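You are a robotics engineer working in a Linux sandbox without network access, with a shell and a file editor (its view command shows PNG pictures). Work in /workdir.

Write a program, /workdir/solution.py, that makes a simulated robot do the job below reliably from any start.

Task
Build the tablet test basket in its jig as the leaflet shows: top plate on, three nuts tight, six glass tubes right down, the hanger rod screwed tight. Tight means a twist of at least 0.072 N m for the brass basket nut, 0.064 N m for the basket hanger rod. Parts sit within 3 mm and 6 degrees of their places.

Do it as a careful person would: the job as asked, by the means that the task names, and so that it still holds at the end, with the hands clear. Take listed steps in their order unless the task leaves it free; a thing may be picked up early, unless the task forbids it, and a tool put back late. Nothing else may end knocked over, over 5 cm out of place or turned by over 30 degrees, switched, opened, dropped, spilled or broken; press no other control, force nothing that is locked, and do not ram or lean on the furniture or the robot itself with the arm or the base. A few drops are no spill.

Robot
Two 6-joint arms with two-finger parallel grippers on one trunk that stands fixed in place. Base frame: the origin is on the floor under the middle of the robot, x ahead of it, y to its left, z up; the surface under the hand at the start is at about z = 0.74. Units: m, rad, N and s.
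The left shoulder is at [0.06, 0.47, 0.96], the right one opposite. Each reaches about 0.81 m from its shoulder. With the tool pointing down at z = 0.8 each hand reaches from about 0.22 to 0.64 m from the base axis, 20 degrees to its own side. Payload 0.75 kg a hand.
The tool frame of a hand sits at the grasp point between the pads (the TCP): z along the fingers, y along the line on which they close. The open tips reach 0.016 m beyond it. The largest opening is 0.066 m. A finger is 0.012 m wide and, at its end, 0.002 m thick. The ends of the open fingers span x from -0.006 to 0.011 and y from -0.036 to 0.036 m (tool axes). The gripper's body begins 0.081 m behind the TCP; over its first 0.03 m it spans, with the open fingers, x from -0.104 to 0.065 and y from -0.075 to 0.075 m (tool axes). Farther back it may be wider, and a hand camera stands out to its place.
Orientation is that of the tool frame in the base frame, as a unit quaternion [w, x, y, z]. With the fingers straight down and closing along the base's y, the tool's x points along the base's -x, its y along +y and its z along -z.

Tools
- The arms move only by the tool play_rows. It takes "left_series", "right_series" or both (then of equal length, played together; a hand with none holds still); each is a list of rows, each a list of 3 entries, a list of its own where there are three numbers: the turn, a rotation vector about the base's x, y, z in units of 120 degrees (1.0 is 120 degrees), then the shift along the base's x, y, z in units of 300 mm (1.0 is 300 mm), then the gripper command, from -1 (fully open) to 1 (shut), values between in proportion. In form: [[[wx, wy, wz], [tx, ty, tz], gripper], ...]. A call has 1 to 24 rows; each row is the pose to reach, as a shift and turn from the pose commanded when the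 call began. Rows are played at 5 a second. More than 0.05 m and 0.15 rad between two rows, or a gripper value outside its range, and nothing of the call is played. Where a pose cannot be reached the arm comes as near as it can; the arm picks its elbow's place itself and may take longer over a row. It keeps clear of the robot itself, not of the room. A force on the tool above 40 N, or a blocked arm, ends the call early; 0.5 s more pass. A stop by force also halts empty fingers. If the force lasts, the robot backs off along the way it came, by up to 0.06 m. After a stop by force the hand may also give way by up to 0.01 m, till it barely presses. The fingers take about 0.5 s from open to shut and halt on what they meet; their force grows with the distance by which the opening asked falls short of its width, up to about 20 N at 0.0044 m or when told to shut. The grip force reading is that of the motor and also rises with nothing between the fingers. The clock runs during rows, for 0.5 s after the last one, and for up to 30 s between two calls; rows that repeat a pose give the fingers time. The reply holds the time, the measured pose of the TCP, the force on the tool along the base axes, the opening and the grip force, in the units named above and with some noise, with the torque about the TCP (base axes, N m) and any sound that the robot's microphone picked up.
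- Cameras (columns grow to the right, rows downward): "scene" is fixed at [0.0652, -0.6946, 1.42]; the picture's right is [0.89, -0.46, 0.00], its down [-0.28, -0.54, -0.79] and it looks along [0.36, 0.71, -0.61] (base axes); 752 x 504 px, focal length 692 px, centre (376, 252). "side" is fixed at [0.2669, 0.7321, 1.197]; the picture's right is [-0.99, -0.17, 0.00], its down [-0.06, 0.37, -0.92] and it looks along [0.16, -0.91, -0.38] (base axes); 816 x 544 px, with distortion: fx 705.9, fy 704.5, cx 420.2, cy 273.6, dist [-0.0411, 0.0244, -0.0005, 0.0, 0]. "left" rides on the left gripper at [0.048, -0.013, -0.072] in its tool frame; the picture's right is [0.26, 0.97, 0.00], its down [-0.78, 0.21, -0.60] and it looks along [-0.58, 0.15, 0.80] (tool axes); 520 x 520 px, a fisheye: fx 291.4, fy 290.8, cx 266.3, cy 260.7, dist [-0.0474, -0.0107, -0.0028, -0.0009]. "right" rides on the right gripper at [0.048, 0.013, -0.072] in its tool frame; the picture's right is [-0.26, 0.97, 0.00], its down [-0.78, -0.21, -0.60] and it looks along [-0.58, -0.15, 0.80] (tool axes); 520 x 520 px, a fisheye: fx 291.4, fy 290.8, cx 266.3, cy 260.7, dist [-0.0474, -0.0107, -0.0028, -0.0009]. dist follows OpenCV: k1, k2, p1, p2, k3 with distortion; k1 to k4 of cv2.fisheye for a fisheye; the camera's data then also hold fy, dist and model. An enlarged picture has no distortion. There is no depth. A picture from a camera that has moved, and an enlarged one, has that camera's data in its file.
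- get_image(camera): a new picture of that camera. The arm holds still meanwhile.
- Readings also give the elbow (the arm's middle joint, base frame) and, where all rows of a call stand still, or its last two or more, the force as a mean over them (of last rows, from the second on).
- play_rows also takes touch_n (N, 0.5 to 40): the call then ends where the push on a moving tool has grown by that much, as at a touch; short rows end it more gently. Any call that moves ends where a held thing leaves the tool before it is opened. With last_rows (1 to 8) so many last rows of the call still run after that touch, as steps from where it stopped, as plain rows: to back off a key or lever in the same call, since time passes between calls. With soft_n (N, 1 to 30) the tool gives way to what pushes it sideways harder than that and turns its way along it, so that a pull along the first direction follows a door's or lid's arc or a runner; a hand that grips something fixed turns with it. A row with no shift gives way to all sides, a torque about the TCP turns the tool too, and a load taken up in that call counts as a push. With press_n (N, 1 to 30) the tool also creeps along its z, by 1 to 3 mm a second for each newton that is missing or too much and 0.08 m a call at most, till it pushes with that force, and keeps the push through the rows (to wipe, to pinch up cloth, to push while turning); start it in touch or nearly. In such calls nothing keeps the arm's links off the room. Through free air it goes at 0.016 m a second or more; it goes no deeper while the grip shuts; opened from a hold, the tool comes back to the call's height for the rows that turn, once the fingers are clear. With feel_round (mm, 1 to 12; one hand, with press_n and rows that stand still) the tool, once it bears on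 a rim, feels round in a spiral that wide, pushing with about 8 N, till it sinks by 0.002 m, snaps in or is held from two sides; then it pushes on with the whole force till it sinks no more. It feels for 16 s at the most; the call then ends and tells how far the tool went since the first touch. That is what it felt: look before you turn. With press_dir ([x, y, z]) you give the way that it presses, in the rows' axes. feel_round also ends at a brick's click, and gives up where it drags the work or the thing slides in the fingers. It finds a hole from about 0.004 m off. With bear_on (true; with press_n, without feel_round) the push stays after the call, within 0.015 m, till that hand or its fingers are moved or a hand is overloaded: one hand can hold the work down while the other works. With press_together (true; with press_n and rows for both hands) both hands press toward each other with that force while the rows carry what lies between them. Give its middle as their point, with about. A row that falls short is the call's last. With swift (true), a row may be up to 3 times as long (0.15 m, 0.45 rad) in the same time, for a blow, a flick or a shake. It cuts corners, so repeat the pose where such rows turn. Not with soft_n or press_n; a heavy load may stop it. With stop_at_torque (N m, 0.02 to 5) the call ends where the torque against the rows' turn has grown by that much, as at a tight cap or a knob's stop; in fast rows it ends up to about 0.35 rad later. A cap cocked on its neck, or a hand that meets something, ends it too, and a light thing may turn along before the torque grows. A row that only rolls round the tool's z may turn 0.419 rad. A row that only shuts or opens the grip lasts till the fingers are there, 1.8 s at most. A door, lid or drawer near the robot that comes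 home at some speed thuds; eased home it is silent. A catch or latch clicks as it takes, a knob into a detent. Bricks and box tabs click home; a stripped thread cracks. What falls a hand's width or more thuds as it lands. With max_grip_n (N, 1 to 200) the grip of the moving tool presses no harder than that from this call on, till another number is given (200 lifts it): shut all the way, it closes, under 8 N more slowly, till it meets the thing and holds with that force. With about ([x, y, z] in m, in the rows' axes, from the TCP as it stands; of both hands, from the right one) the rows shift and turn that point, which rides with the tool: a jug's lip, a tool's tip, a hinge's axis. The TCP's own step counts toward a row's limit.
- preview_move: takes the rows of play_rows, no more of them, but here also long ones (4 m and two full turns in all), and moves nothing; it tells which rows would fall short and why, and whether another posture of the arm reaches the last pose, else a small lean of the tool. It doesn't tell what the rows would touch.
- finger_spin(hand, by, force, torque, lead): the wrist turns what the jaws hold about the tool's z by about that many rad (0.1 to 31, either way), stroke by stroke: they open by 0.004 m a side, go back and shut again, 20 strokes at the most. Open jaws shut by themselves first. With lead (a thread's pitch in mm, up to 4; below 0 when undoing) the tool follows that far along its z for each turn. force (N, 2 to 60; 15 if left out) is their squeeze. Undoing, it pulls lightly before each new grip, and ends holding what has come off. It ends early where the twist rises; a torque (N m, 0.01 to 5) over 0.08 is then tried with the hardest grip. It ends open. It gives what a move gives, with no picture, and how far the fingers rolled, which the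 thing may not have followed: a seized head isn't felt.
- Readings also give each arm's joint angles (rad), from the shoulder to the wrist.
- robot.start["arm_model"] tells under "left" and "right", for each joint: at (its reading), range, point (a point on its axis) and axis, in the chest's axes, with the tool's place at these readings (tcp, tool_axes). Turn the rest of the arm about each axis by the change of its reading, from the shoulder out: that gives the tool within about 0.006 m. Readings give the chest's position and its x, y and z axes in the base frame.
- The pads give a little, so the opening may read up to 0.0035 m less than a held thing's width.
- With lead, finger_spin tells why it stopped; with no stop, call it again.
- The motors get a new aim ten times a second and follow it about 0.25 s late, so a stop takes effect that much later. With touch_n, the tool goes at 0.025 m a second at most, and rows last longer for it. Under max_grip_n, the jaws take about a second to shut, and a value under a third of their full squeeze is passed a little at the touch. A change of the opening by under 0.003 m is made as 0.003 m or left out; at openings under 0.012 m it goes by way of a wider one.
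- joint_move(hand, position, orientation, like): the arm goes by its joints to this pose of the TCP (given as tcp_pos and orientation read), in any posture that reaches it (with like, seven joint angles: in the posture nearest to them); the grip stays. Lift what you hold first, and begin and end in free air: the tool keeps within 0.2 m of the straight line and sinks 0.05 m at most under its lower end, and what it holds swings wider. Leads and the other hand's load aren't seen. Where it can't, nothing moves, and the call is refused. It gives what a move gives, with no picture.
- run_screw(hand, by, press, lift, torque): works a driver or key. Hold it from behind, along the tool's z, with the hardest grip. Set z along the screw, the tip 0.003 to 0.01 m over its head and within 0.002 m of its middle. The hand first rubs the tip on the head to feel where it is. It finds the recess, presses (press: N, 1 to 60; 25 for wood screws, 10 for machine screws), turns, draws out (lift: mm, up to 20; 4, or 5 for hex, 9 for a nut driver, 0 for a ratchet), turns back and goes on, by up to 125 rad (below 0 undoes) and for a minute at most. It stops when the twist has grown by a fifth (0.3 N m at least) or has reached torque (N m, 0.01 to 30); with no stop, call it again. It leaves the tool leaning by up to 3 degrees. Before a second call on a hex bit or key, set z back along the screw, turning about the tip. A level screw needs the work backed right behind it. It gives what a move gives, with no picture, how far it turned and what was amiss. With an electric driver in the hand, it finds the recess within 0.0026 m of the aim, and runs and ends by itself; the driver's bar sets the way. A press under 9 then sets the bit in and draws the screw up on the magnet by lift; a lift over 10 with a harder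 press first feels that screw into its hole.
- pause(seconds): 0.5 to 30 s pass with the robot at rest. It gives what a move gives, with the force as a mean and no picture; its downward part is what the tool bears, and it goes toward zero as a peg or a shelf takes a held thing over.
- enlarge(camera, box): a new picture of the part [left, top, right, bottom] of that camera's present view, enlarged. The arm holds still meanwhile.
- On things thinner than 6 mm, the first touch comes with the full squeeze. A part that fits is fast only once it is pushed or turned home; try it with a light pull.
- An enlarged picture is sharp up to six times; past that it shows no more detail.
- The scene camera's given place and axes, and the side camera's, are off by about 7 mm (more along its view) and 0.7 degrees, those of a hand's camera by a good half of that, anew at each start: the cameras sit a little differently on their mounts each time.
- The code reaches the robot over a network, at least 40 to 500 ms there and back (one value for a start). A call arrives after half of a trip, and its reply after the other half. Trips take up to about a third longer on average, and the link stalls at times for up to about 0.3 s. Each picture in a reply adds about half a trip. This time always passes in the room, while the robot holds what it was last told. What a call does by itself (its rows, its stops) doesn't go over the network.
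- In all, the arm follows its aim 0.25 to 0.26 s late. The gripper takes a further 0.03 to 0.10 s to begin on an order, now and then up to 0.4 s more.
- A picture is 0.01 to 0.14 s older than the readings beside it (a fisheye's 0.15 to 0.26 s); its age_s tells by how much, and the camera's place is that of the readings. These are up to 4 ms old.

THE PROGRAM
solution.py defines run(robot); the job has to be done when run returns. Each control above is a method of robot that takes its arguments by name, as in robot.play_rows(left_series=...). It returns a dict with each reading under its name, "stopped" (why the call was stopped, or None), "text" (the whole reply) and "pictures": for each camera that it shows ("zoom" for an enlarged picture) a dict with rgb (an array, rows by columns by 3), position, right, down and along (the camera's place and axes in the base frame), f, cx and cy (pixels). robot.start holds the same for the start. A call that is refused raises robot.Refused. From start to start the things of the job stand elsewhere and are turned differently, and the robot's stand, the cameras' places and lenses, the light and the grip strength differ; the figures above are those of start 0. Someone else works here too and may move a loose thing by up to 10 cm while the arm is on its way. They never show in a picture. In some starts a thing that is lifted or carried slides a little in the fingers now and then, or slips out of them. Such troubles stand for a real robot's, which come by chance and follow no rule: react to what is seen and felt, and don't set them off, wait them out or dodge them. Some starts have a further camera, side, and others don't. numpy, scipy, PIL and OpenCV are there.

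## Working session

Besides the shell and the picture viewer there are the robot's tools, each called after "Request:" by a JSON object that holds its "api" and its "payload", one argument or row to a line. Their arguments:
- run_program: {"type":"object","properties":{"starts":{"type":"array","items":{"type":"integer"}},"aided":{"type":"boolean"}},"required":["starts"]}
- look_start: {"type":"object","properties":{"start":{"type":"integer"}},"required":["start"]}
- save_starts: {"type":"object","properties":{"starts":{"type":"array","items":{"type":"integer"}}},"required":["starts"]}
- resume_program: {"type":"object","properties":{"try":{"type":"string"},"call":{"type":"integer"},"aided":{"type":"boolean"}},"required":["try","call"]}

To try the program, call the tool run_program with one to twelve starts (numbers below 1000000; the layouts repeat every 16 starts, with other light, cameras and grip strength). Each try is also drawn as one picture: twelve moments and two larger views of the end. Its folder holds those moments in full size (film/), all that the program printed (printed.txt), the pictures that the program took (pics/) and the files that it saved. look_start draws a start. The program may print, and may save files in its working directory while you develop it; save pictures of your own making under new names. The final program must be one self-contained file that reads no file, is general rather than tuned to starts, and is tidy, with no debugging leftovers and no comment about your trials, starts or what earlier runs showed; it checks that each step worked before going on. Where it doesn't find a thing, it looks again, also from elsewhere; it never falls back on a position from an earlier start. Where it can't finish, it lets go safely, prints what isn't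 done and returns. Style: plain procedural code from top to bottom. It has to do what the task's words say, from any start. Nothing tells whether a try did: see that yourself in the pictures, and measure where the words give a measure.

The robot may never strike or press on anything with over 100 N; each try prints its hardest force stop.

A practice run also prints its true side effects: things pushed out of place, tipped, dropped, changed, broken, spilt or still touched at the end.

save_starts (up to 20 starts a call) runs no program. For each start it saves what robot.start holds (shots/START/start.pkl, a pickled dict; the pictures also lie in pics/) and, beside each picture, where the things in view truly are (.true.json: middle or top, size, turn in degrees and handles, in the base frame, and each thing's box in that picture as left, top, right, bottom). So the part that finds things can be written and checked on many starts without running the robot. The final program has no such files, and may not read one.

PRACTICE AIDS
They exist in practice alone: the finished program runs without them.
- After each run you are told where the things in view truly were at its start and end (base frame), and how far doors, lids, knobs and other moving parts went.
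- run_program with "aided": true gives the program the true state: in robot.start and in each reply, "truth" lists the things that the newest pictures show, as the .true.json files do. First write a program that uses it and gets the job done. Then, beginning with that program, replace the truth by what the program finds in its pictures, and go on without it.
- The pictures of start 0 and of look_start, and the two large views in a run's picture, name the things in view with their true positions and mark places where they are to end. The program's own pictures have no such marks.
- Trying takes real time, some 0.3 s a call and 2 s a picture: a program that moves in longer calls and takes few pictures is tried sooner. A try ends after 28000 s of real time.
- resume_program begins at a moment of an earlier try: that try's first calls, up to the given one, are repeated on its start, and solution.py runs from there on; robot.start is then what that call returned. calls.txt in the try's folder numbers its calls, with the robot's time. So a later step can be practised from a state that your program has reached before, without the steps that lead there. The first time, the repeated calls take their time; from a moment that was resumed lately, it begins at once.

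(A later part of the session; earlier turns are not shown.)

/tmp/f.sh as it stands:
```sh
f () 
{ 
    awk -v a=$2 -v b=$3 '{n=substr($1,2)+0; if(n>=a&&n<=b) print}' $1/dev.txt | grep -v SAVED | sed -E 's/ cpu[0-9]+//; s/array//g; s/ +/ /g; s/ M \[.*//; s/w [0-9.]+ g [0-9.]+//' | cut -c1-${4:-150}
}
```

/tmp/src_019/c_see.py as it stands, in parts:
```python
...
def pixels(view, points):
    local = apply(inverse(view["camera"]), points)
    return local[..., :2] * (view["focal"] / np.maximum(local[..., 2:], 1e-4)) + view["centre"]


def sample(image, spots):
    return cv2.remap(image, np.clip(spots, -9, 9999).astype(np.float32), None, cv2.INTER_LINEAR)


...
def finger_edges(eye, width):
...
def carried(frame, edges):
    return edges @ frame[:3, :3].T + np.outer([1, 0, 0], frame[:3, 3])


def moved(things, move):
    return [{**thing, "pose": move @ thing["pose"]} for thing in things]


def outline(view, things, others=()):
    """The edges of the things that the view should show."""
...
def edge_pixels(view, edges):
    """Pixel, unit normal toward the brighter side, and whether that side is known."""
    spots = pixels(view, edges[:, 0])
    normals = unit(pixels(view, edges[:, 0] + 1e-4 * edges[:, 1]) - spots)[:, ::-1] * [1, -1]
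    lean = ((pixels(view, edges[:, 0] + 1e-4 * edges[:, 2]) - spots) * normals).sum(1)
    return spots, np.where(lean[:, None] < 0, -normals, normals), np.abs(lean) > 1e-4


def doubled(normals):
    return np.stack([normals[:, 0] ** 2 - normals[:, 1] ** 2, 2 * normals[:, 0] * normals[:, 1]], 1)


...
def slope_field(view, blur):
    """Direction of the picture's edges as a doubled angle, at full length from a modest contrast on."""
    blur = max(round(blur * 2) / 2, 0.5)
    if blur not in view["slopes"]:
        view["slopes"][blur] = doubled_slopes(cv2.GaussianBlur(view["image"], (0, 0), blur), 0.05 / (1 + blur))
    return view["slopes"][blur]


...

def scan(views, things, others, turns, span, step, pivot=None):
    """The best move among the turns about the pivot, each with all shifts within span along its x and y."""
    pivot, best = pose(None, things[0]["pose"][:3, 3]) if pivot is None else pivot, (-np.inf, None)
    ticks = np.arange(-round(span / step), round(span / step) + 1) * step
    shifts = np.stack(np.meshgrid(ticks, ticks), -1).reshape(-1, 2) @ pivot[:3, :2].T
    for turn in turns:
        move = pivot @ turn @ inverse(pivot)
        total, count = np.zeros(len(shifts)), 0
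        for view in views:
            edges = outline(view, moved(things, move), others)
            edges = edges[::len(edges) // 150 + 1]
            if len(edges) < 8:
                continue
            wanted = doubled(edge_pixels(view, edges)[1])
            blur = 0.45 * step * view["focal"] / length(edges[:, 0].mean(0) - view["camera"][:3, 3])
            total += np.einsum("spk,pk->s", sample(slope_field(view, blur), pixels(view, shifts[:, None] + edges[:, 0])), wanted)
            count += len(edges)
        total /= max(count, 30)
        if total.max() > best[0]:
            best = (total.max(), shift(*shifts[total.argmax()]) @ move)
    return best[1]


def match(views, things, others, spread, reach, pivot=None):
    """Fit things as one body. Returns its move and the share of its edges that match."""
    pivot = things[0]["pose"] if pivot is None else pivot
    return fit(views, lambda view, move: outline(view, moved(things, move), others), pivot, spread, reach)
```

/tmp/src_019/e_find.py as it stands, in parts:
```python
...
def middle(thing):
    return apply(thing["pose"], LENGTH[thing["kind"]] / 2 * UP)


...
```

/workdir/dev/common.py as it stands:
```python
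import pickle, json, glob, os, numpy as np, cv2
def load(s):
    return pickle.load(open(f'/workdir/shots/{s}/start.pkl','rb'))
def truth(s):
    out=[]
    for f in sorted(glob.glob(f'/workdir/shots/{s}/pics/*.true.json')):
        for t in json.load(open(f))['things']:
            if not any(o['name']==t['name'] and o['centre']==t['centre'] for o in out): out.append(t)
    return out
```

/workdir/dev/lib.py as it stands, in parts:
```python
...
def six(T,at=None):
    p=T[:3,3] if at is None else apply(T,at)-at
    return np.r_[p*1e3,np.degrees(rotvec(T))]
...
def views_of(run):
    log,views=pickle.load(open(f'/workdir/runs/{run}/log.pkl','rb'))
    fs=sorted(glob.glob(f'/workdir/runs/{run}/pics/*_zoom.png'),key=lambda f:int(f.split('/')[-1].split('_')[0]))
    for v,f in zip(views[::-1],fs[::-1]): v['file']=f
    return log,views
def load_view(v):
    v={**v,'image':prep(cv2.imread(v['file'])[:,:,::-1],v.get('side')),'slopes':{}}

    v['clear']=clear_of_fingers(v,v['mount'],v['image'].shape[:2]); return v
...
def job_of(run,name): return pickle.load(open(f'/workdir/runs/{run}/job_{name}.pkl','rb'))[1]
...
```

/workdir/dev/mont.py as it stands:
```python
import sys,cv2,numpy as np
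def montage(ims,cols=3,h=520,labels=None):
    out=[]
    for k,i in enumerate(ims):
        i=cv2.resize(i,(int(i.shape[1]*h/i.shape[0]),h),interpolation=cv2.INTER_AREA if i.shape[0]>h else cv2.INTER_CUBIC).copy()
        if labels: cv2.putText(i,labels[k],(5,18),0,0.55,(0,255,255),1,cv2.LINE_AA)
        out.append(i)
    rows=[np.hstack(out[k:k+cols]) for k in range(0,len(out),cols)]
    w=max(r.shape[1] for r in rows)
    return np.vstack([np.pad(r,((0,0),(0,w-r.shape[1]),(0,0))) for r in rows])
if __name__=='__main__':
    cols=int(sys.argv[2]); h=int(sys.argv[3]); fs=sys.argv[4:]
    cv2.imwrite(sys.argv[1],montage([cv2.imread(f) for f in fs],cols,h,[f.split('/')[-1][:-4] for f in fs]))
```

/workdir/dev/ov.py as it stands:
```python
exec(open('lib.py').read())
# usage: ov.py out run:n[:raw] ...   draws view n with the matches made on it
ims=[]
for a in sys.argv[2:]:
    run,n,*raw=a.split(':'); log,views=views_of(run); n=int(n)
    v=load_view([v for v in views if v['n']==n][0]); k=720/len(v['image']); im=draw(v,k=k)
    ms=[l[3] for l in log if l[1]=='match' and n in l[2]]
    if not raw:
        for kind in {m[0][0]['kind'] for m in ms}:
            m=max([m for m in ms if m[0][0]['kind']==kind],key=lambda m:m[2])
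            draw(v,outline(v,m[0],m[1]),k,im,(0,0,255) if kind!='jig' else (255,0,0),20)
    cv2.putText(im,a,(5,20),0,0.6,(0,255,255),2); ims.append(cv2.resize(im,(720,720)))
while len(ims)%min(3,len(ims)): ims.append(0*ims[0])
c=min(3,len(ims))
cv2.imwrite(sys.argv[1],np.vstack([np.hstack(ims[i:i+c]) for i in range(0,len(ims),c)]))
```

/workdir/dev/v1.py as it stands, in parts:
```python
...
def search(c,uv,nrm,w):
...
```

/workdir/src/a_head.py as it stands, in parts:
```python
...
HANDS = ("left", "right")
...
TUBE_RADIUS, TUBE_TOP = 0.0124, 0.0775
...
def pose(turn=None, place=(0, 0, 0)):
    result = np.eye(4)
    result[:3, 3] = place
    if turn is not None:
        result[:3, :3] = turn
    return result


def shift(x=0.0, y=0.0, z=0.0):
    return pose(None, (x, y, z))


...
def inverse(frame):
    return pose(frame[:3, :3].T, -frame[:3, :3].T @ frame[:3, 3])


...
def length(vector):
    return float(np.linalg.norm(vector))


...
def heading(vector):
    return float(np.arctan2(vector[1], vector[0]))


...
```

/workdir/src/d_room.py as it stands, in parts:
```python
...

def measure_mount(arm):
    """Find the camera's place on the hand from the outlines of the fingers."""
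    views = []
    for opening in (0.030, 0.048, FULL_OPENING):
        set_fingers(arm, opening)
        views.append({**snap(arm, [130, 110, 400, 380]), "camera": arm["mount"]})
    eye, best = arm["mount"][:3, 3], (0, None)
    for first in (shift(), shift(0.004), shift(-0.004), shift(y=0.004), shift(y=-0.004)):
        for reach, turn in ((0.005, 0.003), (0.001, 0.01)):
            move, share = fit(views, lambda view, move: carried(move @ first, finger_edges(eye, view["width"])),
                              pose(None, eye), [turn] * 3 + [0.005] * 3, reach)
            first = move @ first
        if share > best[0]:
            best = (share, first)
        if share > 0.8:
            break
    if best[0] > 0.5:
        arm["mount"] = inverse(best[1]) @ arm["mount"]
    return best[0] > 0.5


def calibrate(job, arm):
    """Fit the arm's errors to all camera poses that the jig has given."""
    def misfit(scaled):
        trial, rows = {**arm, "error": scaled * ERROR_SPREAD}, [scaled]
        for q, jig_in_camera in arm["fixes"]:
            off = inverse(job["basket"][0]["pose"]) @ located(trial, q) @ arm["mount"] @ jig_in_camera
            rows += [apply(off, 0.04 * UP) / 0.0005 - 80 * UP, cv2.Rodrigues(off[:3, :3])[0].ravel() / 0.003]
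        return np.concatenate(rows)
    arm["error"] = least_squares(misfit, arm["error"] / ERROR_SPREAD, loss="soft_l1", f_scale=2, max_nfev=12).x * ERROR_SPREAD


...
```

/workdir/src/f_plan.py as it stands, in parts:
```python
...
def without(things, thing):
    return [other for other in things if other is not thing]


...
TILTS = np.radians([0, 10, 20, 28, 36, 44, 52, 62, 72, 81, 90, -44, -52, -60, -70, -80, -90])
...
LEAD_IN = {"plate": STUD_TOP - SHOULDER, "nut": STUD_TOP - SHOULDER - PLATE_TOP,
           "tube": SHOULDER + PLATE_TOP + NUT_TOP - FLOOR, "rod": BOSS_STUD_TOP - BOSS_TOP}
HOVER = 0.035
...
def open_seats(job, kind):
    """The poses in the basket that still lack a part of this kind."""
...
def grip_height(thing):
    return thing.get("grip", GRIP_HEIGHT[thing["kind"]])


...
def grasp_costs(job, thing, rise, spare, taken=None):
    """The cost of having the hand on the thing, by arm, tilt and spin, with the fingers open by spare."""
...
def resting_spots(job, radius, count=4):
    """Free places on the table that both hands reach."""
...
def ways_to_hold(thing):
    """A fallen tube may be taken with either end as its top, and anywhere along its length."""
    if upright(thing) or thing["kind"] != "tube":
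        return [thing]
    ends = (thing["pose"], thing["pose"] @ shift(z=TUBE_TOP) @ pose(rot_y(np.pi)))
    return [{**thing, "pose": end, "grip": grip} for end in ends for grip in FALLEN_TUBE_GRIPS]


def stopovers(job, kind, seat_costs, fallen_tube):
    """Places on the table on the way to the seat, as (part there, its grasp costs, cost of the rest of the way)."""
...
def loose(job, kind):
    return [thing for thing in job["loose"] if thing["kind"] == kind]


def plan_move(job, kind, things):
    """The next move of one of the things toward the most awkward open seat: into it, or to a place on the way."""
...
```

View /workdir/dev/a.png

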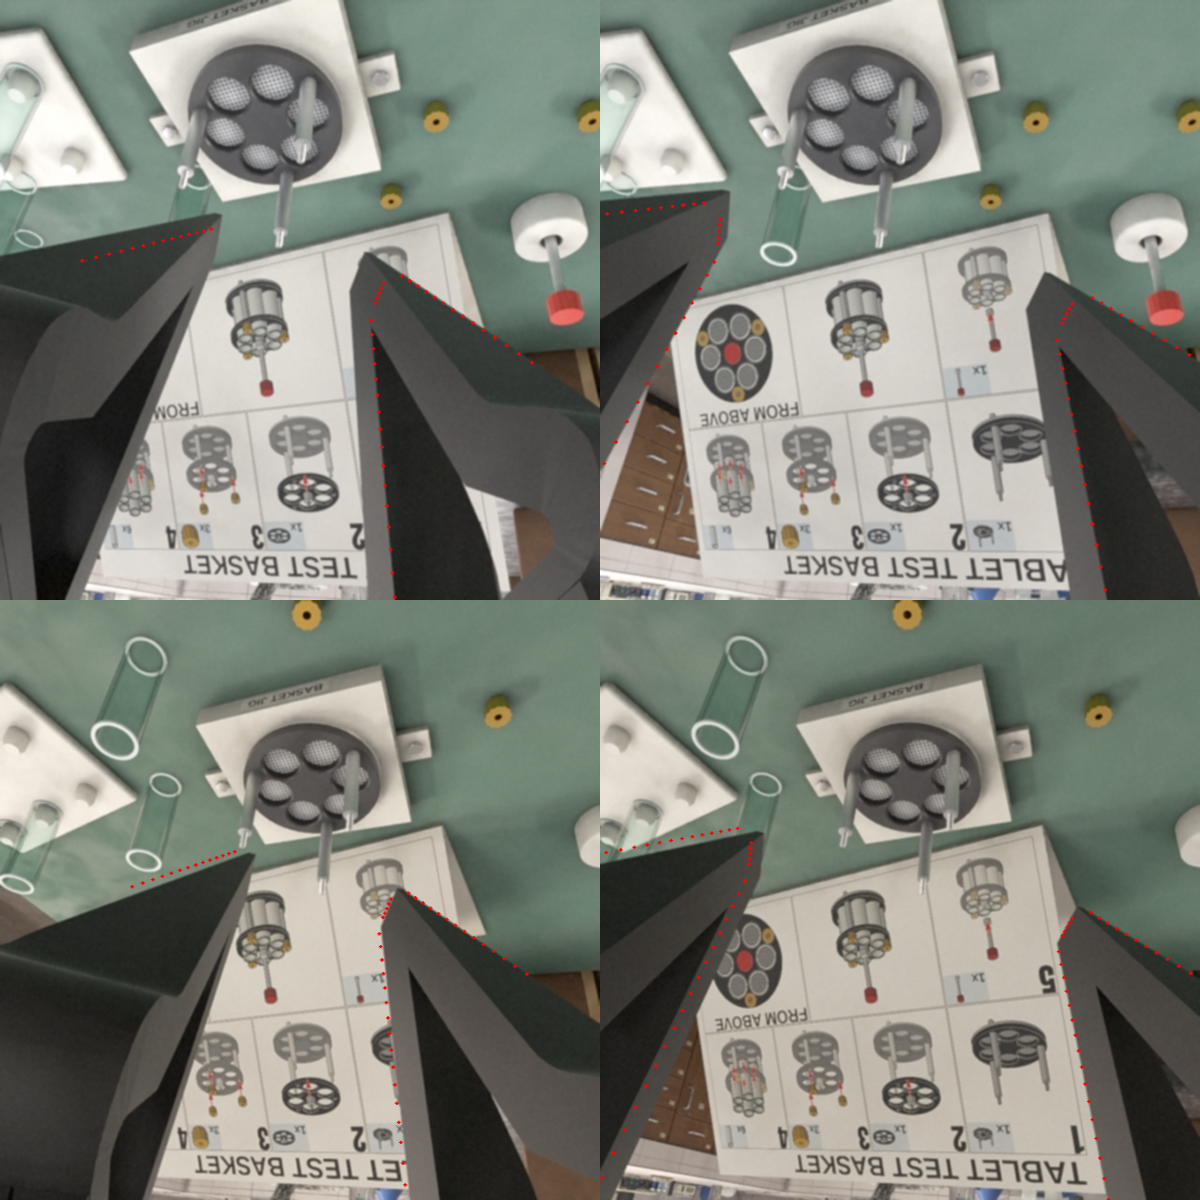

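```bash
cd /workdir/src; python3 - <<'E'
import re
s=open('c_see.py').read()
old=s[s.index('def scan('):s.index('def match(')]
new='''def search(views, shape, pivot, turns, span, step):
    """The best move of the shape among the turns about the pivot, each with all shifts within span along its x and y."""
    ticks, best = np.arange(-round(span / step), round(span / step) + 1) * step, (-np.inf, None)
    shifts = np.stack(np.meshgrid(ticks, ticks), -1).reshape(-1, 2) @ pivot[:3, :2].T
    for turn in turns:
        move = pivot @ turn @ inverse(pivot)
        total, count = np.zeros(len(shifts)), 0
        for view in views:
            edges = shape(view, move)
            edges = edges[::len(edges) // 150 + 1]
            if len(edges) < 8:
                continue
            wanted = doubled(edge_pixels(view, edges)[1])
            blur = 0.45 * step * view["focal"] / length(edges[:, 0].mean(0) - view["camera"][:3, 3])
            total += np.einsum("spk,pk->s", sample(slope_field(view, blur), pixels(view, shifts[:, None] + edges[:, 0])), wanted)
            count += len(edges)
        total /= max(count, 30)
        if total.max() > best[0]:
            best = (total.max(), shift(*shifts[total.argmax()]) @ move)
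    return best[1]


def scan(views, things, others, turns, span, step, pivot=None):
    """Search for things as one body."""
    pivot = pose(None, things[0]["pose"][:3, 3]) if pivot is None else pivot
    return search(views, lambda view, move: outline(view, moved(things, move), others), pivot, turns, span, step)


'''
s=s.replace(old,new); open('c_see.py','w').write(s)
s=open('d_room.py').read()
old=s[s.index('    eye, best = arm["mount"]'):s.index('def calibrate(job')]
new='''    move, share = match_fingers(views, arm["mount"][:3, 3])
    if share > 0.55:
        arm["mount"] = inverse(move) @ arm["mount"]
    return share > 0.55


'''
s=s.replace(old,new)
s=s.replace('def measure_mount(arm):','''def match_fingers(views, eye):
    """The move that lays the fingers' outlines on the pictures, and the share of them that match."""
    best, pivot = (np.eye(4), 0), pose(None, eye)
    for depth in (0, -0.005, 0.005, -0.01, 0.01, -0.015, 0.015):
        first = search(views, lambda view, move: carried(move, finger_edges(eye, view["width"])), pivot,
                       [shift(z=depth + z) for z in np.linspace(-0.002, 0.002, 5)], 0.015, 0.001)
        for reach, turn in ((0.002, 0.005), (0.001, 0.01)):
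            move, share = fit(views, lambda view, move: carried(move @ first, finger_edges(eye, view["width"])),
                              pivot, [turn] * 3 + [0.003] * 3, reach)
            first = move @ first
        best = max(best, (first, share), key=lambda result: result[1])
    return best


def measure_mount(arm):''')
open('d_room.py','w').write(s)
E
cd ../dev; cat > m1.py <<'E'
exec(open('lib.py').read())
_fit=fit
def fit(*a):
    r=_fit(*a); S.append(r[1]); return r
for run in sys.argv[1:]:
    log,views=views_of(run)
    for hand in HANDS:
        V=[load_view(v) for v in [v for v in views if v['hand']==hand][:3]]
        if not V: continue
        mount=V[0]['mount']; eye=mount[:3,3]; S=[]; t=time.time()
        move,share=match_fingers([{**v,'camera':mount} for v in V],eye)
        print(run,hand[0],np.array(S[1::2]),six(move,eye),'%.1fs'%(time.time()-t))
E
python3 m1.py 023_start24 023_start31 023_start{16,17,18,25,26,27} 022_start{0,1,2,4,9,10,14}
```

```text
023_start24 l [0.36 0.25 0.88 0.25 0.88 0.25 0.88] [-7.18 -2.79 10.47 -0.06  0.42  0.49] 1.1s
023_start31 l [0.88 0.36 0.88 0.18 0.87 0.23 0.87] [-9.39  3.79  4.94 -0.14 -0.13 -0.05] 1.1s
023_start16 l [0.76 0.76 0.78 0.36 0.77 0.25 0.33] [-0.68 -1.54  0.06 -0.22  0.14 -0.3 ] 1.1s
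023_start16 r [0.86 0.86 0.86 0.31 0.25 0.2  0.19] [ 2.12 -4.2   0.19  0.18  0.41 -0.2 ] 1.2s
023_start17 l [0.83 0.32 0.82 0.22 0.83 0.22 0.82] [-6.57  0.7   6.84  0.08 -0.22  0.03] 1.2s
023_start17 r [0.86 0.36 0.86 0.36 0.86 0.24 0.86] [-4.94 -1.01  3.59 -0.09  0.01 -0.01] 1.1s
023_start18 l [0.79 0.79 0.79 0.79 0.26 0.29 0.16] [-1.48 -2.42 -2.94  0.29  0.01  0.08] 1.1s
023_start18 r [0.82 0.82 0.82 0.35 0.82 0.27 0.35] [ 3.63 -5.17  0.22  0.2   0.01 -0.42] 1.2s
023_start25 l [0.78 0.78 0.78 0.78 0.17 0.32 0.13] [-1.67  1.38 -3.99  0.26 -0.14  0.36] 1.1s
023_start25 r [0.84 0.32 0.84 0.32 0.85 0.25 0.84] [-2.86  2.11  5.59  0.59 -0.1  -0.64] 1.0s
023_start26 l [0.82 0.32 0.82 0.34 0.82 0.21 0.33] [-0.57 -2.73  2.45 -0.08  0.09  0.61] 1.1s
023_start26 r [0.76 0.77 0.77 0.77 0.77 0.28 0.19] [-1.5  -3.56 -0.99  0.46  0.17 -0.35] 1.1s
023_start27 l [0.41 0.36 0.86 0.23 0.86 0.23 0.86] [-6.15  0.42  5.8   0.14 -0.32  0.3 ] 1.0s
023_start27 r [0.71 0.71 0.71 0.71 0.33 0.29 0.25] [-0.28 -3.58 -3.36 -0.02 -0.25 -0.29] 1.0s
022_start0 l [0.79 0.79 0.79 0.79 0.3  0.33 0.2 ] [ 1.82 -2.45 -3.29  0.32 -0.03  0.22] 1.1s
022_start0 r [0.84 0.84 0.84 0.31 0.84 0.2  0.36] [-2.19  1.25  1.99  0.03 -0.36 -0.23] 1.1s
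022_start1 l [0.82 0.82 0.82 0.34 0.82 0.3  0.17] [ 3.33  5.94 -0.88  0.04 -0.03 -0.28] 1.1s
022_start1 r [0.75 0.75 0.75 0.33 0.3  0.21 0.2 ] [-2.95  2.73  0.15 -0.39 -0.12 -0.27] 1.2s
022_start2 l [0.8  0.8  0.8  0.33 0.8  0.31 0.17] [-1.93 -2.57 -1.07  0.36  0.28  0.04] 1.0s
022_start2 r [0.78 0.78 0.78 0.31 0.33 0.28 0.32] [ 5.    2.68 -2.04  0.05 -0.05 -0.35] 1.2s
022_start4 l [0.85 0.33 0.85 0.31 0.85 0.22 0.3 ] [-2.69  2.16  3.22  0.04 -0.01  0.02] 1.2s
022_start4 r [0.82 0.35 0.82 0.32 0.82 0.21 0.3 ] [ 0.92  0.62  2.36  0.09 -0.    0.33] 1.2s
022_start9 l [0.83 0.83 0.83 0.35 0.83 0.24 0.28] [-0.3  -0.3   2.84  0.18 -0.    0.07] 1.1s
022_start9 r [0.81 0.35 0.82 0.34 0.81 0.23 0.29] [-4.37 -2.73  2.49 -0.19  0.02 -0.16] 1.1s
022_start10 l [0.82 0.35 0.82 0.26 0.83 0.22 0.36] [-2.24  3.31  2.16 -0.3   0.26 -0.  ] 1.0s
022_start10 r [0.86 0.37 0.86 0.34 0.86 0.23 0.86] [ 2.53 -3.46  6.12 -0.08  0.18 -0.05] 1.0s
022_start14 l [0.81 0.81 0.81 0.35 0.8  0.27 0.17] [ 1.81  3.29 -3.17  0.15  0.28 -0.1 ] 0.9s
022_start14 r [0.75 0.75 0.75 0.38 0.21 0.3  0.21] [ 0.41  0.75 -2.18 -0.11 -0.21  0.1 ] 0.9s
```

```bash
cd /workdir/runs; ls 023_start16/*.pkl 023_start25/*.pkl | tr '\n' ' '; grep -h survey 023_start16/dev.txt 023_start25/dev.txt | cut -c1-260; grep -h PLAN 023_start16/dev.txt | cut -c1-200;  grep -h PLAN 023_start25/dev.txt | cut -c1-200; grep -h PLAN 022_start0/dev.txt 022_start9/dev.txt; cat ../dev/p1.py
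```

```text
023_start16/job_100.pkl 023_start16/job_117.pkl 023_start16/job_140.pkl 023_start16/job_201.pkl 023_start16/job_222.pkl 023_start16/job_269.pkl 023_start16/job_333.pkl 023_start16/job_353.pkl 023_start16/job_392.pkl 023_start16/job_415.pkl 023_start16/job_442.pkl 023_start16/job_467.pkl 023_start16/job_494.pkl 023_start16/log.pkl 023_start25/job_100.pkl 023_start25/job_238.pkl 023_start25/job_256.pkl 023_start25/job_278.pkl 023_start25/job_331.pkl 023_start25/job_353.pkl 023_start25/job_400.pkl 023_start25/job_422.pkl 023_start25/job_455.pkl 023_start25/job_485.pkl 023_start25/job_499.pkl 023_start25/job_524.pkl 023_start25/job_550.pkl 023_start25/job_564.pkl 023_start25/job_588.pkl 023_start25/job_603.pkl 023_start25/job_682.pkl 023_start25/log.pkl [100 131s cpu21] survey True tube(550,-337) tube(297,-73) tube(419,-100) tube(329,-169) tube(484,-273) nut(585,80) nut(587,217) plate(371,102) rod(542,147) nut(603,156) tube(567,-231,lying)
[333 710s cpu54] survey True tube(550,-337) tube(297,-73) nut(585,80) tube(419,-99) tube(329,-169) rod(541,183) tube(484,-273) tube(567,-231,lying)
[577 1166s cpu90] survey True rod(541,183) tube(567,-231,lying)
[633 1245s cpu106] survey True rod(541,183) tube(567,-231,lying)
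[689 1324s cpu125] survey True rod(541,183) tube(568,-231,lying)
[745 1406s cpu144] survey True rod(541,183) tube(567,-231,lying)
[801 1488s cpu165] survey True rod(541,183) tube(567,-231,lying)
[857 1572s cpu187] survey True rod(542,183) tube(568,-231,lying)
[100 116s cpu21] survey True tube(378,-206) tube(540,-271) tube(562,-227) nut(614,139) tube(500,-179) tube(483,-217) nut(597,94) rod(595,242) plate(357,132) nut(485,329) tube(492,-114,lying)
[238 295s cpu41] survey True tube(378,-206) plate(338,-65) nut(597,94) nut(615,138) tube(562,-227) tube(483,-217) tube(540,-271) tube(500,-179) nut(486,329) rod(595,242) tube(492,-113,lying)
[682 1250s cpu94] survey True rod(595,242) tube(492,-114,lying)
[747 1340s cpu116] survey True rod(570,264) tube(491,-114,lying)
[802 1411s cpu135] survey True rod(570,264) tube(491,-114,lying)
[858 1484s cpu155] survey True rod(570,264) tube(491,-114,lying)
[914 1559s cpu176] survey True rod(570,264) tube(491,-114,lying)
[970 1635s cpu198] survey True rod(570,264) tube(491,-114,lying)
[100 131s cpu22] PLAN plate right final tilt 20 cost 0.9 from [371. 102. 751.] to [492. -16. 818.] grip 10
[117 176s cpu23] PLAN nut left final tilt 28 cost 2.1 from [587. 217. 747.] to [533. -16. 824.] grip 5
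[201 420s cpu27] PLAN nut left final tilt 28 cost 6.6 from [603. 156. 746.] to [471.  19. 824.] grip 5
[269 627s cpu30] PLAN nut NONE
[269 627s cpu33] PLAN nut left slide tilt 10 cost 1.9 from [542. 147. 790.] to [542. 182. 745.] grip 78
[333 710s cpu55] PLAN nut left final tilt 28 cost 3.4 from [585.  80. 747.] to [471. -52. 824.] grip 5
[392 886s cpu61] PLAN tube left final tilt 36 cost 4.1 from [419. -99. 779.] to [516.  -2. 759.] grip 68
[415 930s cpu65] PLAN tube right final tilt 28 cost 3.5 from [297. -73. 779.] to [516. -30. 759.] grip 68
[442 978s cpu68] PLAN tube right final tilt 28 cost 3.0 from [ 484. -273.  787.] to [467.  -2. 759.] grip 68
[467 1018s cpu70] PLAN tube right final tilt 20 cost 2.7 from [ 329. -169.  779.] to [467. -31. 759.] grip 68
[494 1061s cpu73] PLAN tube right final tilt 20 cost 5.4 from [ 550. -337.  780.] to [492. -45. 759.] grip 68
[522 1105s cpu74] PLAN tube NONE
[577 1166s cpu90] PLAN tube NONE
[633 1245s cpu106] PLAN tube NONE
[689 1324s cpu125] PLAN tube NONE
[745 1406s cpu144] PLAN tube NONE
[801 1488s cpu165] PLAN tube NONE
[100 116s cpu22] PLAN plate left final tilt 20 cost 0.5 from [357. 132. 753.] to [498.  30. 818.] grip 10
[238 295s cpu41] PLAN plate left final tilt 20 cost 0.7 from [338. -65. 752.] to [498.  30. 818.] grip 10
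[256 341s cpu43] PLAN nut left final tilt 20 cost 1.8 from [486. 329. 747.] to [539.  30. 824.] grip 5
[331 550s cpu45] PLAN nut left final tilt 20 cost 1.8 from [615. 138. 747.] to [478.  -6. 824.] grip 5
[400 774s cpu48] PLAN nut left final tilt 36 cost 2.8 from [597.  94. 747.] to [478.  65. 824.] grip 5
[455 902s cpu54] PLAN tube right final tilt 36 cost 4.1 from [ 540. -271.  787.] to [523.  15. 759.] grip 68
[485 952s cpu59] PLAN tube right relay tilt 0 cost 5.7 from [ 378. -206.  779.] to [310.  -5. 740.] grip 68
[499 977s cpu62] PLAN tube left final tilt 28 cost 3.2 from [309.  -6. 777.] to [523.  44. 759.] grip 68
[524 1019s cpu64] PLAN tube right final tilt 28 cost 3.6 from [ 483. -217.  787.] to [474.  15. 759.] grip 68
[550 1060s cpu68] PLAN tube right relay tilt 0 cost 5.1 from [ 500. -179.  788.] to [310. -65. 740.] grip 68
[564 1085s cpu70] PLAN tube left final tilt 10 cost 2.6 from [310. -67. 777.] to [473.  44. 759.] grip 68
[588 1124s cpu72] PLAN tube right relay tilt 0 cost 7.6 from [ 562. -227.  787.] to [310.  -5. 740.] grip 68
[603 1155s cpu75] PLAN tube left final tilt 20 cost 5.1 from [310.  -5. 777.] to [498.  58. 759.] grip 68
[626 1194s cpu76] PLAN tube NONE
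[626 1194s cpu78] PLAN tube NONE
[682 1250s cpu94] PLAN tube NONE
[682 1250s cpu96] PLAN tube left slide tilt 10 cost 4.3 from [595. 242. 789.] to [571. 267. 744.] grip 78
[747 1340s cpu116] PLAN tube NONE
[802 1411s cpu135] PLAN tube NONE
[858 1484s cpu155] PLAN tube NONE
[914 1559s cpu176] PLAN tube NONE
[100 110s cpu23] PLAN plate right final tilt 20 cost 1.0 from [371. 103. 753.] to [492. -16. 818.] grip 10
[117 154s cpu32] PLAN tube right lay tilt 90 cost 11.2 from [ 567. -231.  753.] to [321.  -9. 752.] grip 11
[133 191s cpu42] PLAN tube left relay tilt -60 cost 9.8 from [340.  25. 751.] to [325. 145. 740.] grip 68
[148 231s cpu44] PLAN tube right final tilt 36 cost 3.9 from [324. 146. 777.] to [516.  -1. 759.] grip 68
[177 277s cpu48] PLAN nut left slide tilt 10 cost 1.4 from [543. 147. 790.] to [543. 182. 745.] grip 78
[241 350s cpu55] PLAN rod left final tilt 28 cost 1.1 from [544. 180. 790.] to [492. -16. 836.] grip 78
[100 160s cpu22] PLAN plate left final tilt 20 cost 0.7 from [356. 133. 752.] to [498.  30. 818.] grip 10
[118 211s cpu33] PLAN tube right lay tilt -80 cost 10.8 from [ 492. -114.  758.] to [359.  89. 752.] grip 25
[133 256s cpu43] PLAN tube left relay tilt 52 cost 9.6 from [340.  55. 751.] to [400. -95. 740.] grip 68
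[148 301s cpu45] PLAN tube left final tilt 28 cost 3.6 from [401. -94. 777.] to [523.  16. 759.] grip 68
[172 345s cpu47] PLAN rod left final tilt 20 cost 0.6 from [594. 243. 790.] to [498.  30. 836.] grip 78
exec(open('lib.py').read())
# planner check on true layouts
def fake(s):
    jigc=[t for t in common.truth(s) if t['name']=='basket frame'][0]['centre']; jig={'kind':'jig','pose':shift(jigc[0],jigc[1],0.756)}
    loose=[]
    for k,c,tilt,yaw in true_things(s,jig):
        if k=='stand': continue
        if tilt<10: P=pose(rot_z(np.radians(yaw+90)),c)
        else: P=shift(*c)@lying(np.radians({0:-179,2:0,4:0,10:90,14:0,1:72,9:-90}[s] if s in(1,9) else yaw+90),np.radians(90-tilt))
        loose.append({'kind':k,'pose':P@shift(z=-LENGTH[k]/2)})
    free=np.ones(MAP_SIZE[::-1],np.uint8)
    def box(c,hx,hy,yaw): cv2.fillConvexPoly(free,np.round((np.array([c[:2]+rot_z(yaw)[:2,:2]@[a*hx,b*hy] for a,b in((1,1),(1,-1),(-1,-1),(-1,1))])-MAP_LOW)/MAP_STEP).astype(int),0)
    box(np.array(jigc),0.064,0.064,0); box(np.array(jigc),0.012,0.09,0); box(np.array([0.17,0]),0.04,1,0)
    for t in common.truth(s):
        if 'board' in t['name']: box(np.array(t['centre']),0.08,0.058,np.radians(t['yaw']))
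        if 'stand' in t['name']: box(np.array(t['centre']),0.026,0.026,0)
    return {'arms':[{'hand':h,'error':np.zeros(15)} for h in HANDS],'basket':[jig],'loose':loose,'free':cv2.distanceTransform(free,cv2.DIST_L2,5)*MAP_STEP}
if __name__=='__main__':
  for s in map(int,sys.argv[1:]):
    job=fake(s); out=[]; t=time.time()
    def do(p,kind):
        out.append('%s%s%s t%d c%.0f%s'%(kind[0],'' if p['final'] else '~',p['arm']['hand'][0].upper(),round(np.degrees(p['tilt'])),p['cost'],'' if p['final'] else ' (%.2f,%.2f)'%(*p['goal'][:2,3],)+('' if p['goal'][2,2]>0.9 else 'g%.0f'%(1e3*grip_height(p['version'])))))
        job['loose']=[x for x in job['loose'] if x is not p['thing']]
        job['basket' if p['final'] else 'loose'].append({'kind':kind,'pose':p['goal']})
    sh=shut_in_later(job); out.append("shut %d"%len(sh))
    if sh:
        p=plan_move(job,'tube',sh)
        if p: do(p,'tube')
        else: out.append('early NONE')
    for kind,n in NEEDED.items():
        while len(fitted(job,kind))<n:
            p=plan_move(job,kind,loose(job,kind))
            if p is None:
                p=plan_slide(job,kind)
                if p is None: out.append(kind+':NONE'); break
                do(p,'rod')
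            else: do(p,kind)
            if len(out)>25: break
    print(s,'%.0fs'%(time.time()-t),' | '.join(out),flush=True)
```

```bash
cd /workdir/dev; cat > p2.py <<'E'
exec(open('lib.py').read())
def dbg(job):
    print('loose',[(t['kind'],np.round(middle(t)*1e3),round(t['pose'][2,2],2)) for t in job['loose']])
    kind='tube'
    seats = [(seat, grasp_costs(job, {"kind": kind, "pose": shift(z=0.002) @ seat}, LEAD_IN[kind] + 0.01, 0.004)) for seat in open_seats(job, kind)]
    for seat,c in seats: print('seat',seat[:2,3]*1e3,'min by arm/tilt\n',c.min(2))
    sc=seats[0][1]
    for thing in loose(job,'tube'):
        for v in ways_to_hold(thing):
            c=grasp_costs(job,v,HOVER,0.012,thing); print('src grip %.0f'%(grip_height(v)*1e3),c.min((1,2)), np.degrees(TILTS[c.min((0,2))<np.inf]))
    print('spots',[s[:2,3]*1e3 for s in resting_spots(job,TUBE_TOP/2)])
    for g,c,on in stopovers(job,kind,sc,True): print('stop',np.round(middle(g)*1e3),'%.0f'%np.degrees(heading(g['pose'][:,2])),'grip %.0f'%(1e3*grip_height(g)),c.min((1,2)),'onward %.1f'%on) if g.get('grip',0)<0.012 else 0
job=job_of('023_start25',682); dbg(job)
job=job_of('023_start16',494); p=plan_move(job,'tube',loose(job,'tube')); job['loose']=without(job['loose'],p['thing']); job['basket'].append({'kind':'tube','pose':p['goal']}); dbg(job)
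E
python3 p2.py 2>&1 | cut -c1-170
```

```text
loose [('rod', array([595., 242., 789.]), np.float64(1.0)), ('tube', array([ 492., -114.,  757.]), np.float64(-0.1))]
seat [498.25   1.05] min by arm/tilt
 [[inf inf inf inf inf inf inf inf inf inf inf inf inf inf inf inf inf]
 [inf inf inf inf inf inf inf inf inf inf inf inf inf inf inf inf inf]]
src grip 68 [ inf 4.13] [90.]
src grip 53 [ inf 1.63] [ 90. -90.]
src grip 39 [ inf 0.45] [ 90. -80. -90.]
src grip 25 [ inf 2.17] [ 90. -80. -90.]
src grip 11 [inf inf] []
src grip 68 [inf inf] []
src grip 53 [inf inf] []
src grip 39 [ inf 0.25] [ 62.  72.  81.  90. -60. -70. -80. -90.]
src grip 25 [ inf 0.14] [ 52.  62.  72.  81.  90. -44. -52. -60. -70. -80. -90.]
src grip 11 [ inf 0.16] [ 52.  62.  72.  81. -44. -52. -60. -70. -80. -90.]
spots [array([340.,  -5.]), array([340.,  55.]), array([340., -65.]), array([340., 115.])]
stop [340.  -5. 779.] 0 grip 68 [0. 0.] onward inf
stop [340.  -5. 752.] 0 grip 11 [0.16 0.19] onward inf
stop [340.  -5. 752.] 60 grip 11 [0.19 0.  ] onward inf
stop [340.  -5. 752.] 120 grip 11 [0.06 0.19] onward inf
stop [340.  -5. 752.] 180 grip 11 [0.14 0.16] onward inf
stop [340.  -5. 752.] -120 grip 11 [0.22 0.05] onward inf
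stop [340.  -5. 752.] -60 grip 11 [0.   0.16] onward inf
stop [340.  55. 779.] 0 grip 68 [0.   0.08] onward inf
stop [340.  55. 752.] 60 grip 11 [0.21 0.1 ] onward inf
stop [340.  55. 752.] 120 grip 11 [0.   0.27] onward inf
stop [340.  55. 752.] 180 grip 11 [0.12 0.47] onward inf
stop [340.  55. 752.] -120 grip 11 [0.24 0.24] onward inf
stop [340.  55. 752.] -60 grip 11 [0.   0.49] onward inf
stop [340. -65. 779.] 0 grip 68 [0.2 0. ] onward inf
stop [340. -65. 752.] 0 grip 11 [0.28 0.17] onward inf
stop [340. -65. 752.] 60 grip 11 [0.53 0.  ] onward inf
stop [340. -65. 752.] 120 grip 11 [0.24 0.21] onward inf
stop [340. -65. 752.] 180 grip 11 [0.52 0.14] onward inf
stop [340. -65. 752.] -120 grip 11 [0.3 0. ] onward inf
stop [340. -65. 752.] -60 grip 11 [0.31 0.18] onward inf
stop [340. 115. 779.] 0 grip 68 [0.   0.47] onward inf
stop [340. 115. 752.] 0 grip 11 [0.12 1.64] onward inf
stop [340. 115. 752.] 60 grip 11 [0.23  inf] onward inf
stop [340. 115. 752.] 120 grip 11 [0.01 1.64] onward inf
stop [340. 115. 752.] 180 grip 11 [0.1  2.31] onward inf
stop [340. 115. 752.] -120 grip 11 [0.26 0.59] onward inf
stop [340. 115. 752.] -60 grip 11 [0.01 1.66] onward inf
loose [('rod', array([541., 183., 790.]), np.float64(1.0)), ('tube', array([ 567., -231.,  753.]), np.float64(0.0))]
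seat [491.32  12.41] min by arm/tilt
 [[inf inf inf inf inf inf inf inf inf inf inf inf inf inf inf inf inf]
 [inf inf inf inf inf inf inf inf inf inf inf inf inf inf inf inf inf]]
src grip 68 [ inf 3.69] [-90.]
src grip 53 [ inf 0.47] [ 90. -90.]
src grip 39 [ inf 0.09] [ 90. -80. -90.]
src grip 25 [ inf 0.03] [ 81.  90. -80. -90.]
src grip 11 [ inf 0.03] [ 81.  90. -80. -90.]
src grip 68 [ inf 0.03] [ 72.  81.  90. -70. -80. -90.]
src grip 53 [ inf 0.03] [ 62.  72.  81.  90. -52. -60. -70. -80. -90.]
src grip 39 [ inf 0.03] [ 62.  72.  81.  90. -52. -60. -70. -80. -90.]
src grip 25 [ inf 0.09] [ 62.  72.  81.  90. -52. -60. -70. -80. -90.]
src grip 11 [inf 0.1] [ 62.  72.  81.  90. -52. -60. -70. -80. -90.]
spots [array([325.,  -5.]), array([325.,  55.]), array([340., -65.]), array([370.,  25.])]
stop [325.  -5. 779.] 0 grip 68 [0. 0.] onward inf
stop [325.  -5. 752.] 60 grip 11 [0.17 0.  ] onward inf
stop [325.  -5. 752.] 120 grip 11 [0.06 0.2 ] onward inf
stop [325.  -5. 752.] -120 grip 11 [0.2  0.01] onward inf
stop [325.  -5. 752.] -60 grip 11 [0.   0.17] onward inf
stop [325.  55. 779.] 0 grip 68 [0.   0.06] onward inf
stop [325.  55. 752.] 0 grip 11 [0.16 0.29] onward inf
stop [325.  55. 752.] 60 grip 11 [0.19 0.04] onward inf
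stop [325.  55. 752.] 120 grip 11 [0.   0.28] onward inf
stop [325.  55. 752.] -120 grip 11 [0.22 0.24] onward inf
stop [325.  55. 752.] -60 grip 11 [0.   0.43] onward inf
stop [340. -65. 779.] 0 grip 68 [0.21 0.  ] onward inf
stop [340. -65. 752.] 0 grip 11 [0.29 0.15] onward inf
stop [340. -65. 752.] 60 grip 11 [0.53 0.  ] onward inf
stop [340. -65. 752.] 120 grip 11 [0.24 0.24] onward inf
stop [340. -65. 752.] 180 grip 11 [0.53 0.12] onward inf
stop [340. -65. 752.] -120 grip 11 [0.29 0.  ] onward inf
stop [340. -65. 752.] -60 grip 11 [0.33 0.2 ] onward inf
stop [370.  25. 779.] 0 grip 68 [0.   0.06] onward inf
stop [370.  25. 752.] 60 grip 11 [0.2  0.01] onward inf
stop [370.  25. 752.] 120 grip 11 [0.25 0.32] onward inf
stop [370.  25. 752.] 180 grip 11 [0.12 0.48] onward inf
stop [370.  25. 752.] -120 grip 11 [0.33 0.24] onward inf
stop [370.  25. 752.] -60 grip 11 [0.   0.33] onward inf
```

```bash
cd /workdir/runs; . /tmp/f.sh; f 023_start18 482 600 190
```

```text
[482 954s] inspect [ 0.17 -0.72 -0.41 -0.43 0.41 0. ] ['0.38', '0.46', '0.40'] [([0.442, 0.159, 0.798], 152.0, 180)]
[482 954s] move_one True
[482 954s] PLAN rod left final tilt 0 cost 0.0 from [536. 307. 789.] to [446. 131. 836.] grip 78
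[485 960s] find_again [-0.35 -0.22 -0.12 -0.02 0.01 0. ] ['0.57']
[487 964s] settle True [ 0.06 0.53 -0.06]
[488 966s] fetch held  F [-3. 0.9 -0.9]
[490 968s] held True [ 0.66 -0.35 -0.7 -0.19 -0.1 -0. ] ['0.62', '0.62']
[493 973s] held True [ 0. 0.17 -0.33 0.11 0.09 -0. ] ['0.58', '0.58']
[493 973s] seat (([-0.03, -0.21, -0.31, 0.03, 0.2 , 0.01]), 'part', ([-0.18, -1.44, 14.47, 0.04, -0.02, 0.14])) ['0.41']
[494 975s] lower 9.2 left [-0.61 0.28 9.97 0.16 -0.02 0.13]  F [-4.8 3.8 -2.3]
[494 975s] settle True [-0.47 0.47 0.77]
[495 977s] lower 2.2 left [ 1.17 -1.11 4.66 -0.3 -0.36 -0.09]  F [ 3.2 -3.9 6. ]
[497 977s] held True [-1.87 0.91 0.27 0.53 1.24 -0. ] ['0.54', '0.54']
[497 977s] seat (([ 0.29, -0.18, -0.85, 0.13, 0.26, -0.01]), 'part', ([-1.02, -0.21, 5.45, 0.13, 0.82, -0.08])) ['0.35']
[497 977s] enter True [([0.441, 0.13, 0.887], 50.0, 1)]
[501 981s] inspect [ 0.33 0.53 3.57 -0.06 -0.54 -0. ] ['0.42', '0.47', '0.50'] [([0.442, 0.13, 0.886], 50.0, 0)]
[501 981s] move_one True
[501 981s] PLAN rod left final tilt 0 cost 3.5 from [446. 132. 889.] to [446. 131. 836.] grip 78
[504 986s] find_again [ 0.18 -0.19 -0.07 0.01 0.02 0. ] ['0.48']
[506 990s] settle True [0.1 0.43 0.84]
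[507 991s] fetch held  F [-1.3 1.2 0. ]
[509 993s] held True [-0.32 0.15 -0.35 0.18 -0.03 0. ] ['0.38', '0.33']
[512 998s] held True [-0.47 -0.02 -0.05 0.04 0.31 0. ] ['0.39', '0.42']
[512 998s] seat (([ 0.31, 0.13, -0.42, 0.16, 0.05, 0.06]), 'part', ([ 0.22, -0.03, 14.82, -0.07, 0.29, 0.07])) ['0.46']
[513 1000s] lower 9.2 left [-0.39 0.14 9.31 -0.01 -0.03 -0.05]  F [-2.5 2.2 -2.3]
[513 1000s] settle True [-0.35 -0.21 0.11]
[514 1002s] lower 2.2 left [-0.59 -0.97 7.83 -0.42 -0.02 -0.06]  F [-1.5 1.4 5. ]
[516 1002s] held True [-0.88 0.76 0.03 0.45 0.7 -0. ] ['0.42', '0.42']
[516 1002s] seat (([-0. , -0.03, -0.1 , -0.05, -0. , 0.04]), 'part', ([-1.14, -0.08, 7.53, 0.24, 0.73, -0.04])) ['0.45']
[516 1002s] enter False [([0.442, 0.13, 0.886], 120.0, 0)]
[517 1004s] lower 13.7 left [-0.44 0.05 11.13 0.16 -0.12 -0.16]  F [-3.2 3.1 -3.1]
[519 1004s] held True [ 0.54 -0.22 -0.12 -0.15 -0.32 -0. ] ['0.42', '0.44']
[519 1004s] seat (([ 0.03, 0.06, -0.45, 0.03, -0.23, -0. ]), 'part', ([ 0.44, -0.13, 11.04, 0.15, -0.16, -0.1 ])) ['0.45']
[520 1007s] lower 9.2 left [ 0.35 -1.15 9.05 -0.2 -0.05 -0.11]  F [-2.4 2.8 -2. ]
[522 1010s] settle True [ 1.01 -0.36 0.05]
[523 1012s] lower 2.2 left [ 0.3 -0.94 7.95 -0.2 -0.05 -0.11]  F [-0.1 1. 2.9]
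[525 1012s] held True [-1.4 0.96 -0.01 0.63 0.91 -0. ] ['0.41', '0.37']
[525 1012s] seat (([-0.27, -0.16, -0.25, 0.25, -0.27, -0.04]), 'part', ([-0.8 , 0.28, 7.74, 0.21, 0.9 , -0.07])) ['0.47']
[525 1012s] enter False [([0.442, 0.13, 0.886], 120.0, 0)]
[526 1014s] lower 17.7 left [ 0.3 0.21 15.03 0.24 0. -0.1 ]  F [ 3.6 -3.2 0. ]
[528 1014s] held True [ 17.54 -6.66 2.39 -4.77 -13.25 0.01] ['0.36', '0.47']
[528 1014s] seat (([-0.4 , -0.31, -0.57, 0.15, -0.2 , -0.06]), 'part', ([ 18.25, -6.06, 17.53, -4.65, -13.28, -0.05])) ['0.45']
[529 1017s] lower 9.2 left [ 1.42 0.38 10.06 -0.06 -0.27 -0.22]  F [0.9 0.4 0.1]
[530 1018s] settle True [-0.33 -0.37 -0.41]
[531 1020s] lower 2.2 left [-0.5 1.46 1.48 0.16 0.01 0.01]  F [-1.1 0.5 -1.1]
[533 1020s] held True [-0.97 0.64 0.17 0.33 0.66 -0. ] ['0.55', '0.51']
[533 1020s] seat (([-0.12, 0.15, -1.39, 0.47, -0.15, -0.06]), 'part', ([-1.74, 1.65, 2.46, 0.17, 0.63, 0.01])) ['0.47']
[533 1020s] enter True [([0.434, 0.126, 0.881], 120.0, 14)]
[534 1022s] ! play_rows left joints allow a turn about the tool's z of: [4.189, -1.92] / heard: thud
[540 1027s] inspect None ['0.47', '0.16', '0.17'] [([0.552, 0.278, 0.766], 27.0, 73)]
[540 1027s] free_hand None w 26.5
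[542 1032s] move_one False
[597 1094s] survey False 
[597 1094s] PLAN rod NONE
```

```bash
cd /workdir/dev; grep -E "^(499|500|501|504|509|512) " ../runs/023_start18/calls.txt; python3 ov.py a.png 023_start18:501 023_start18:501:r 023_start18:504 023_start18:497 023_start18:512 023_start18:516
```

```text
499 981.2 s play_rows
500 981.5 s enlarge
501 981.8 s enlarge
504 986.0 s enlarge
509 993.7 s enlarge
512 998.6 s enlarge
```

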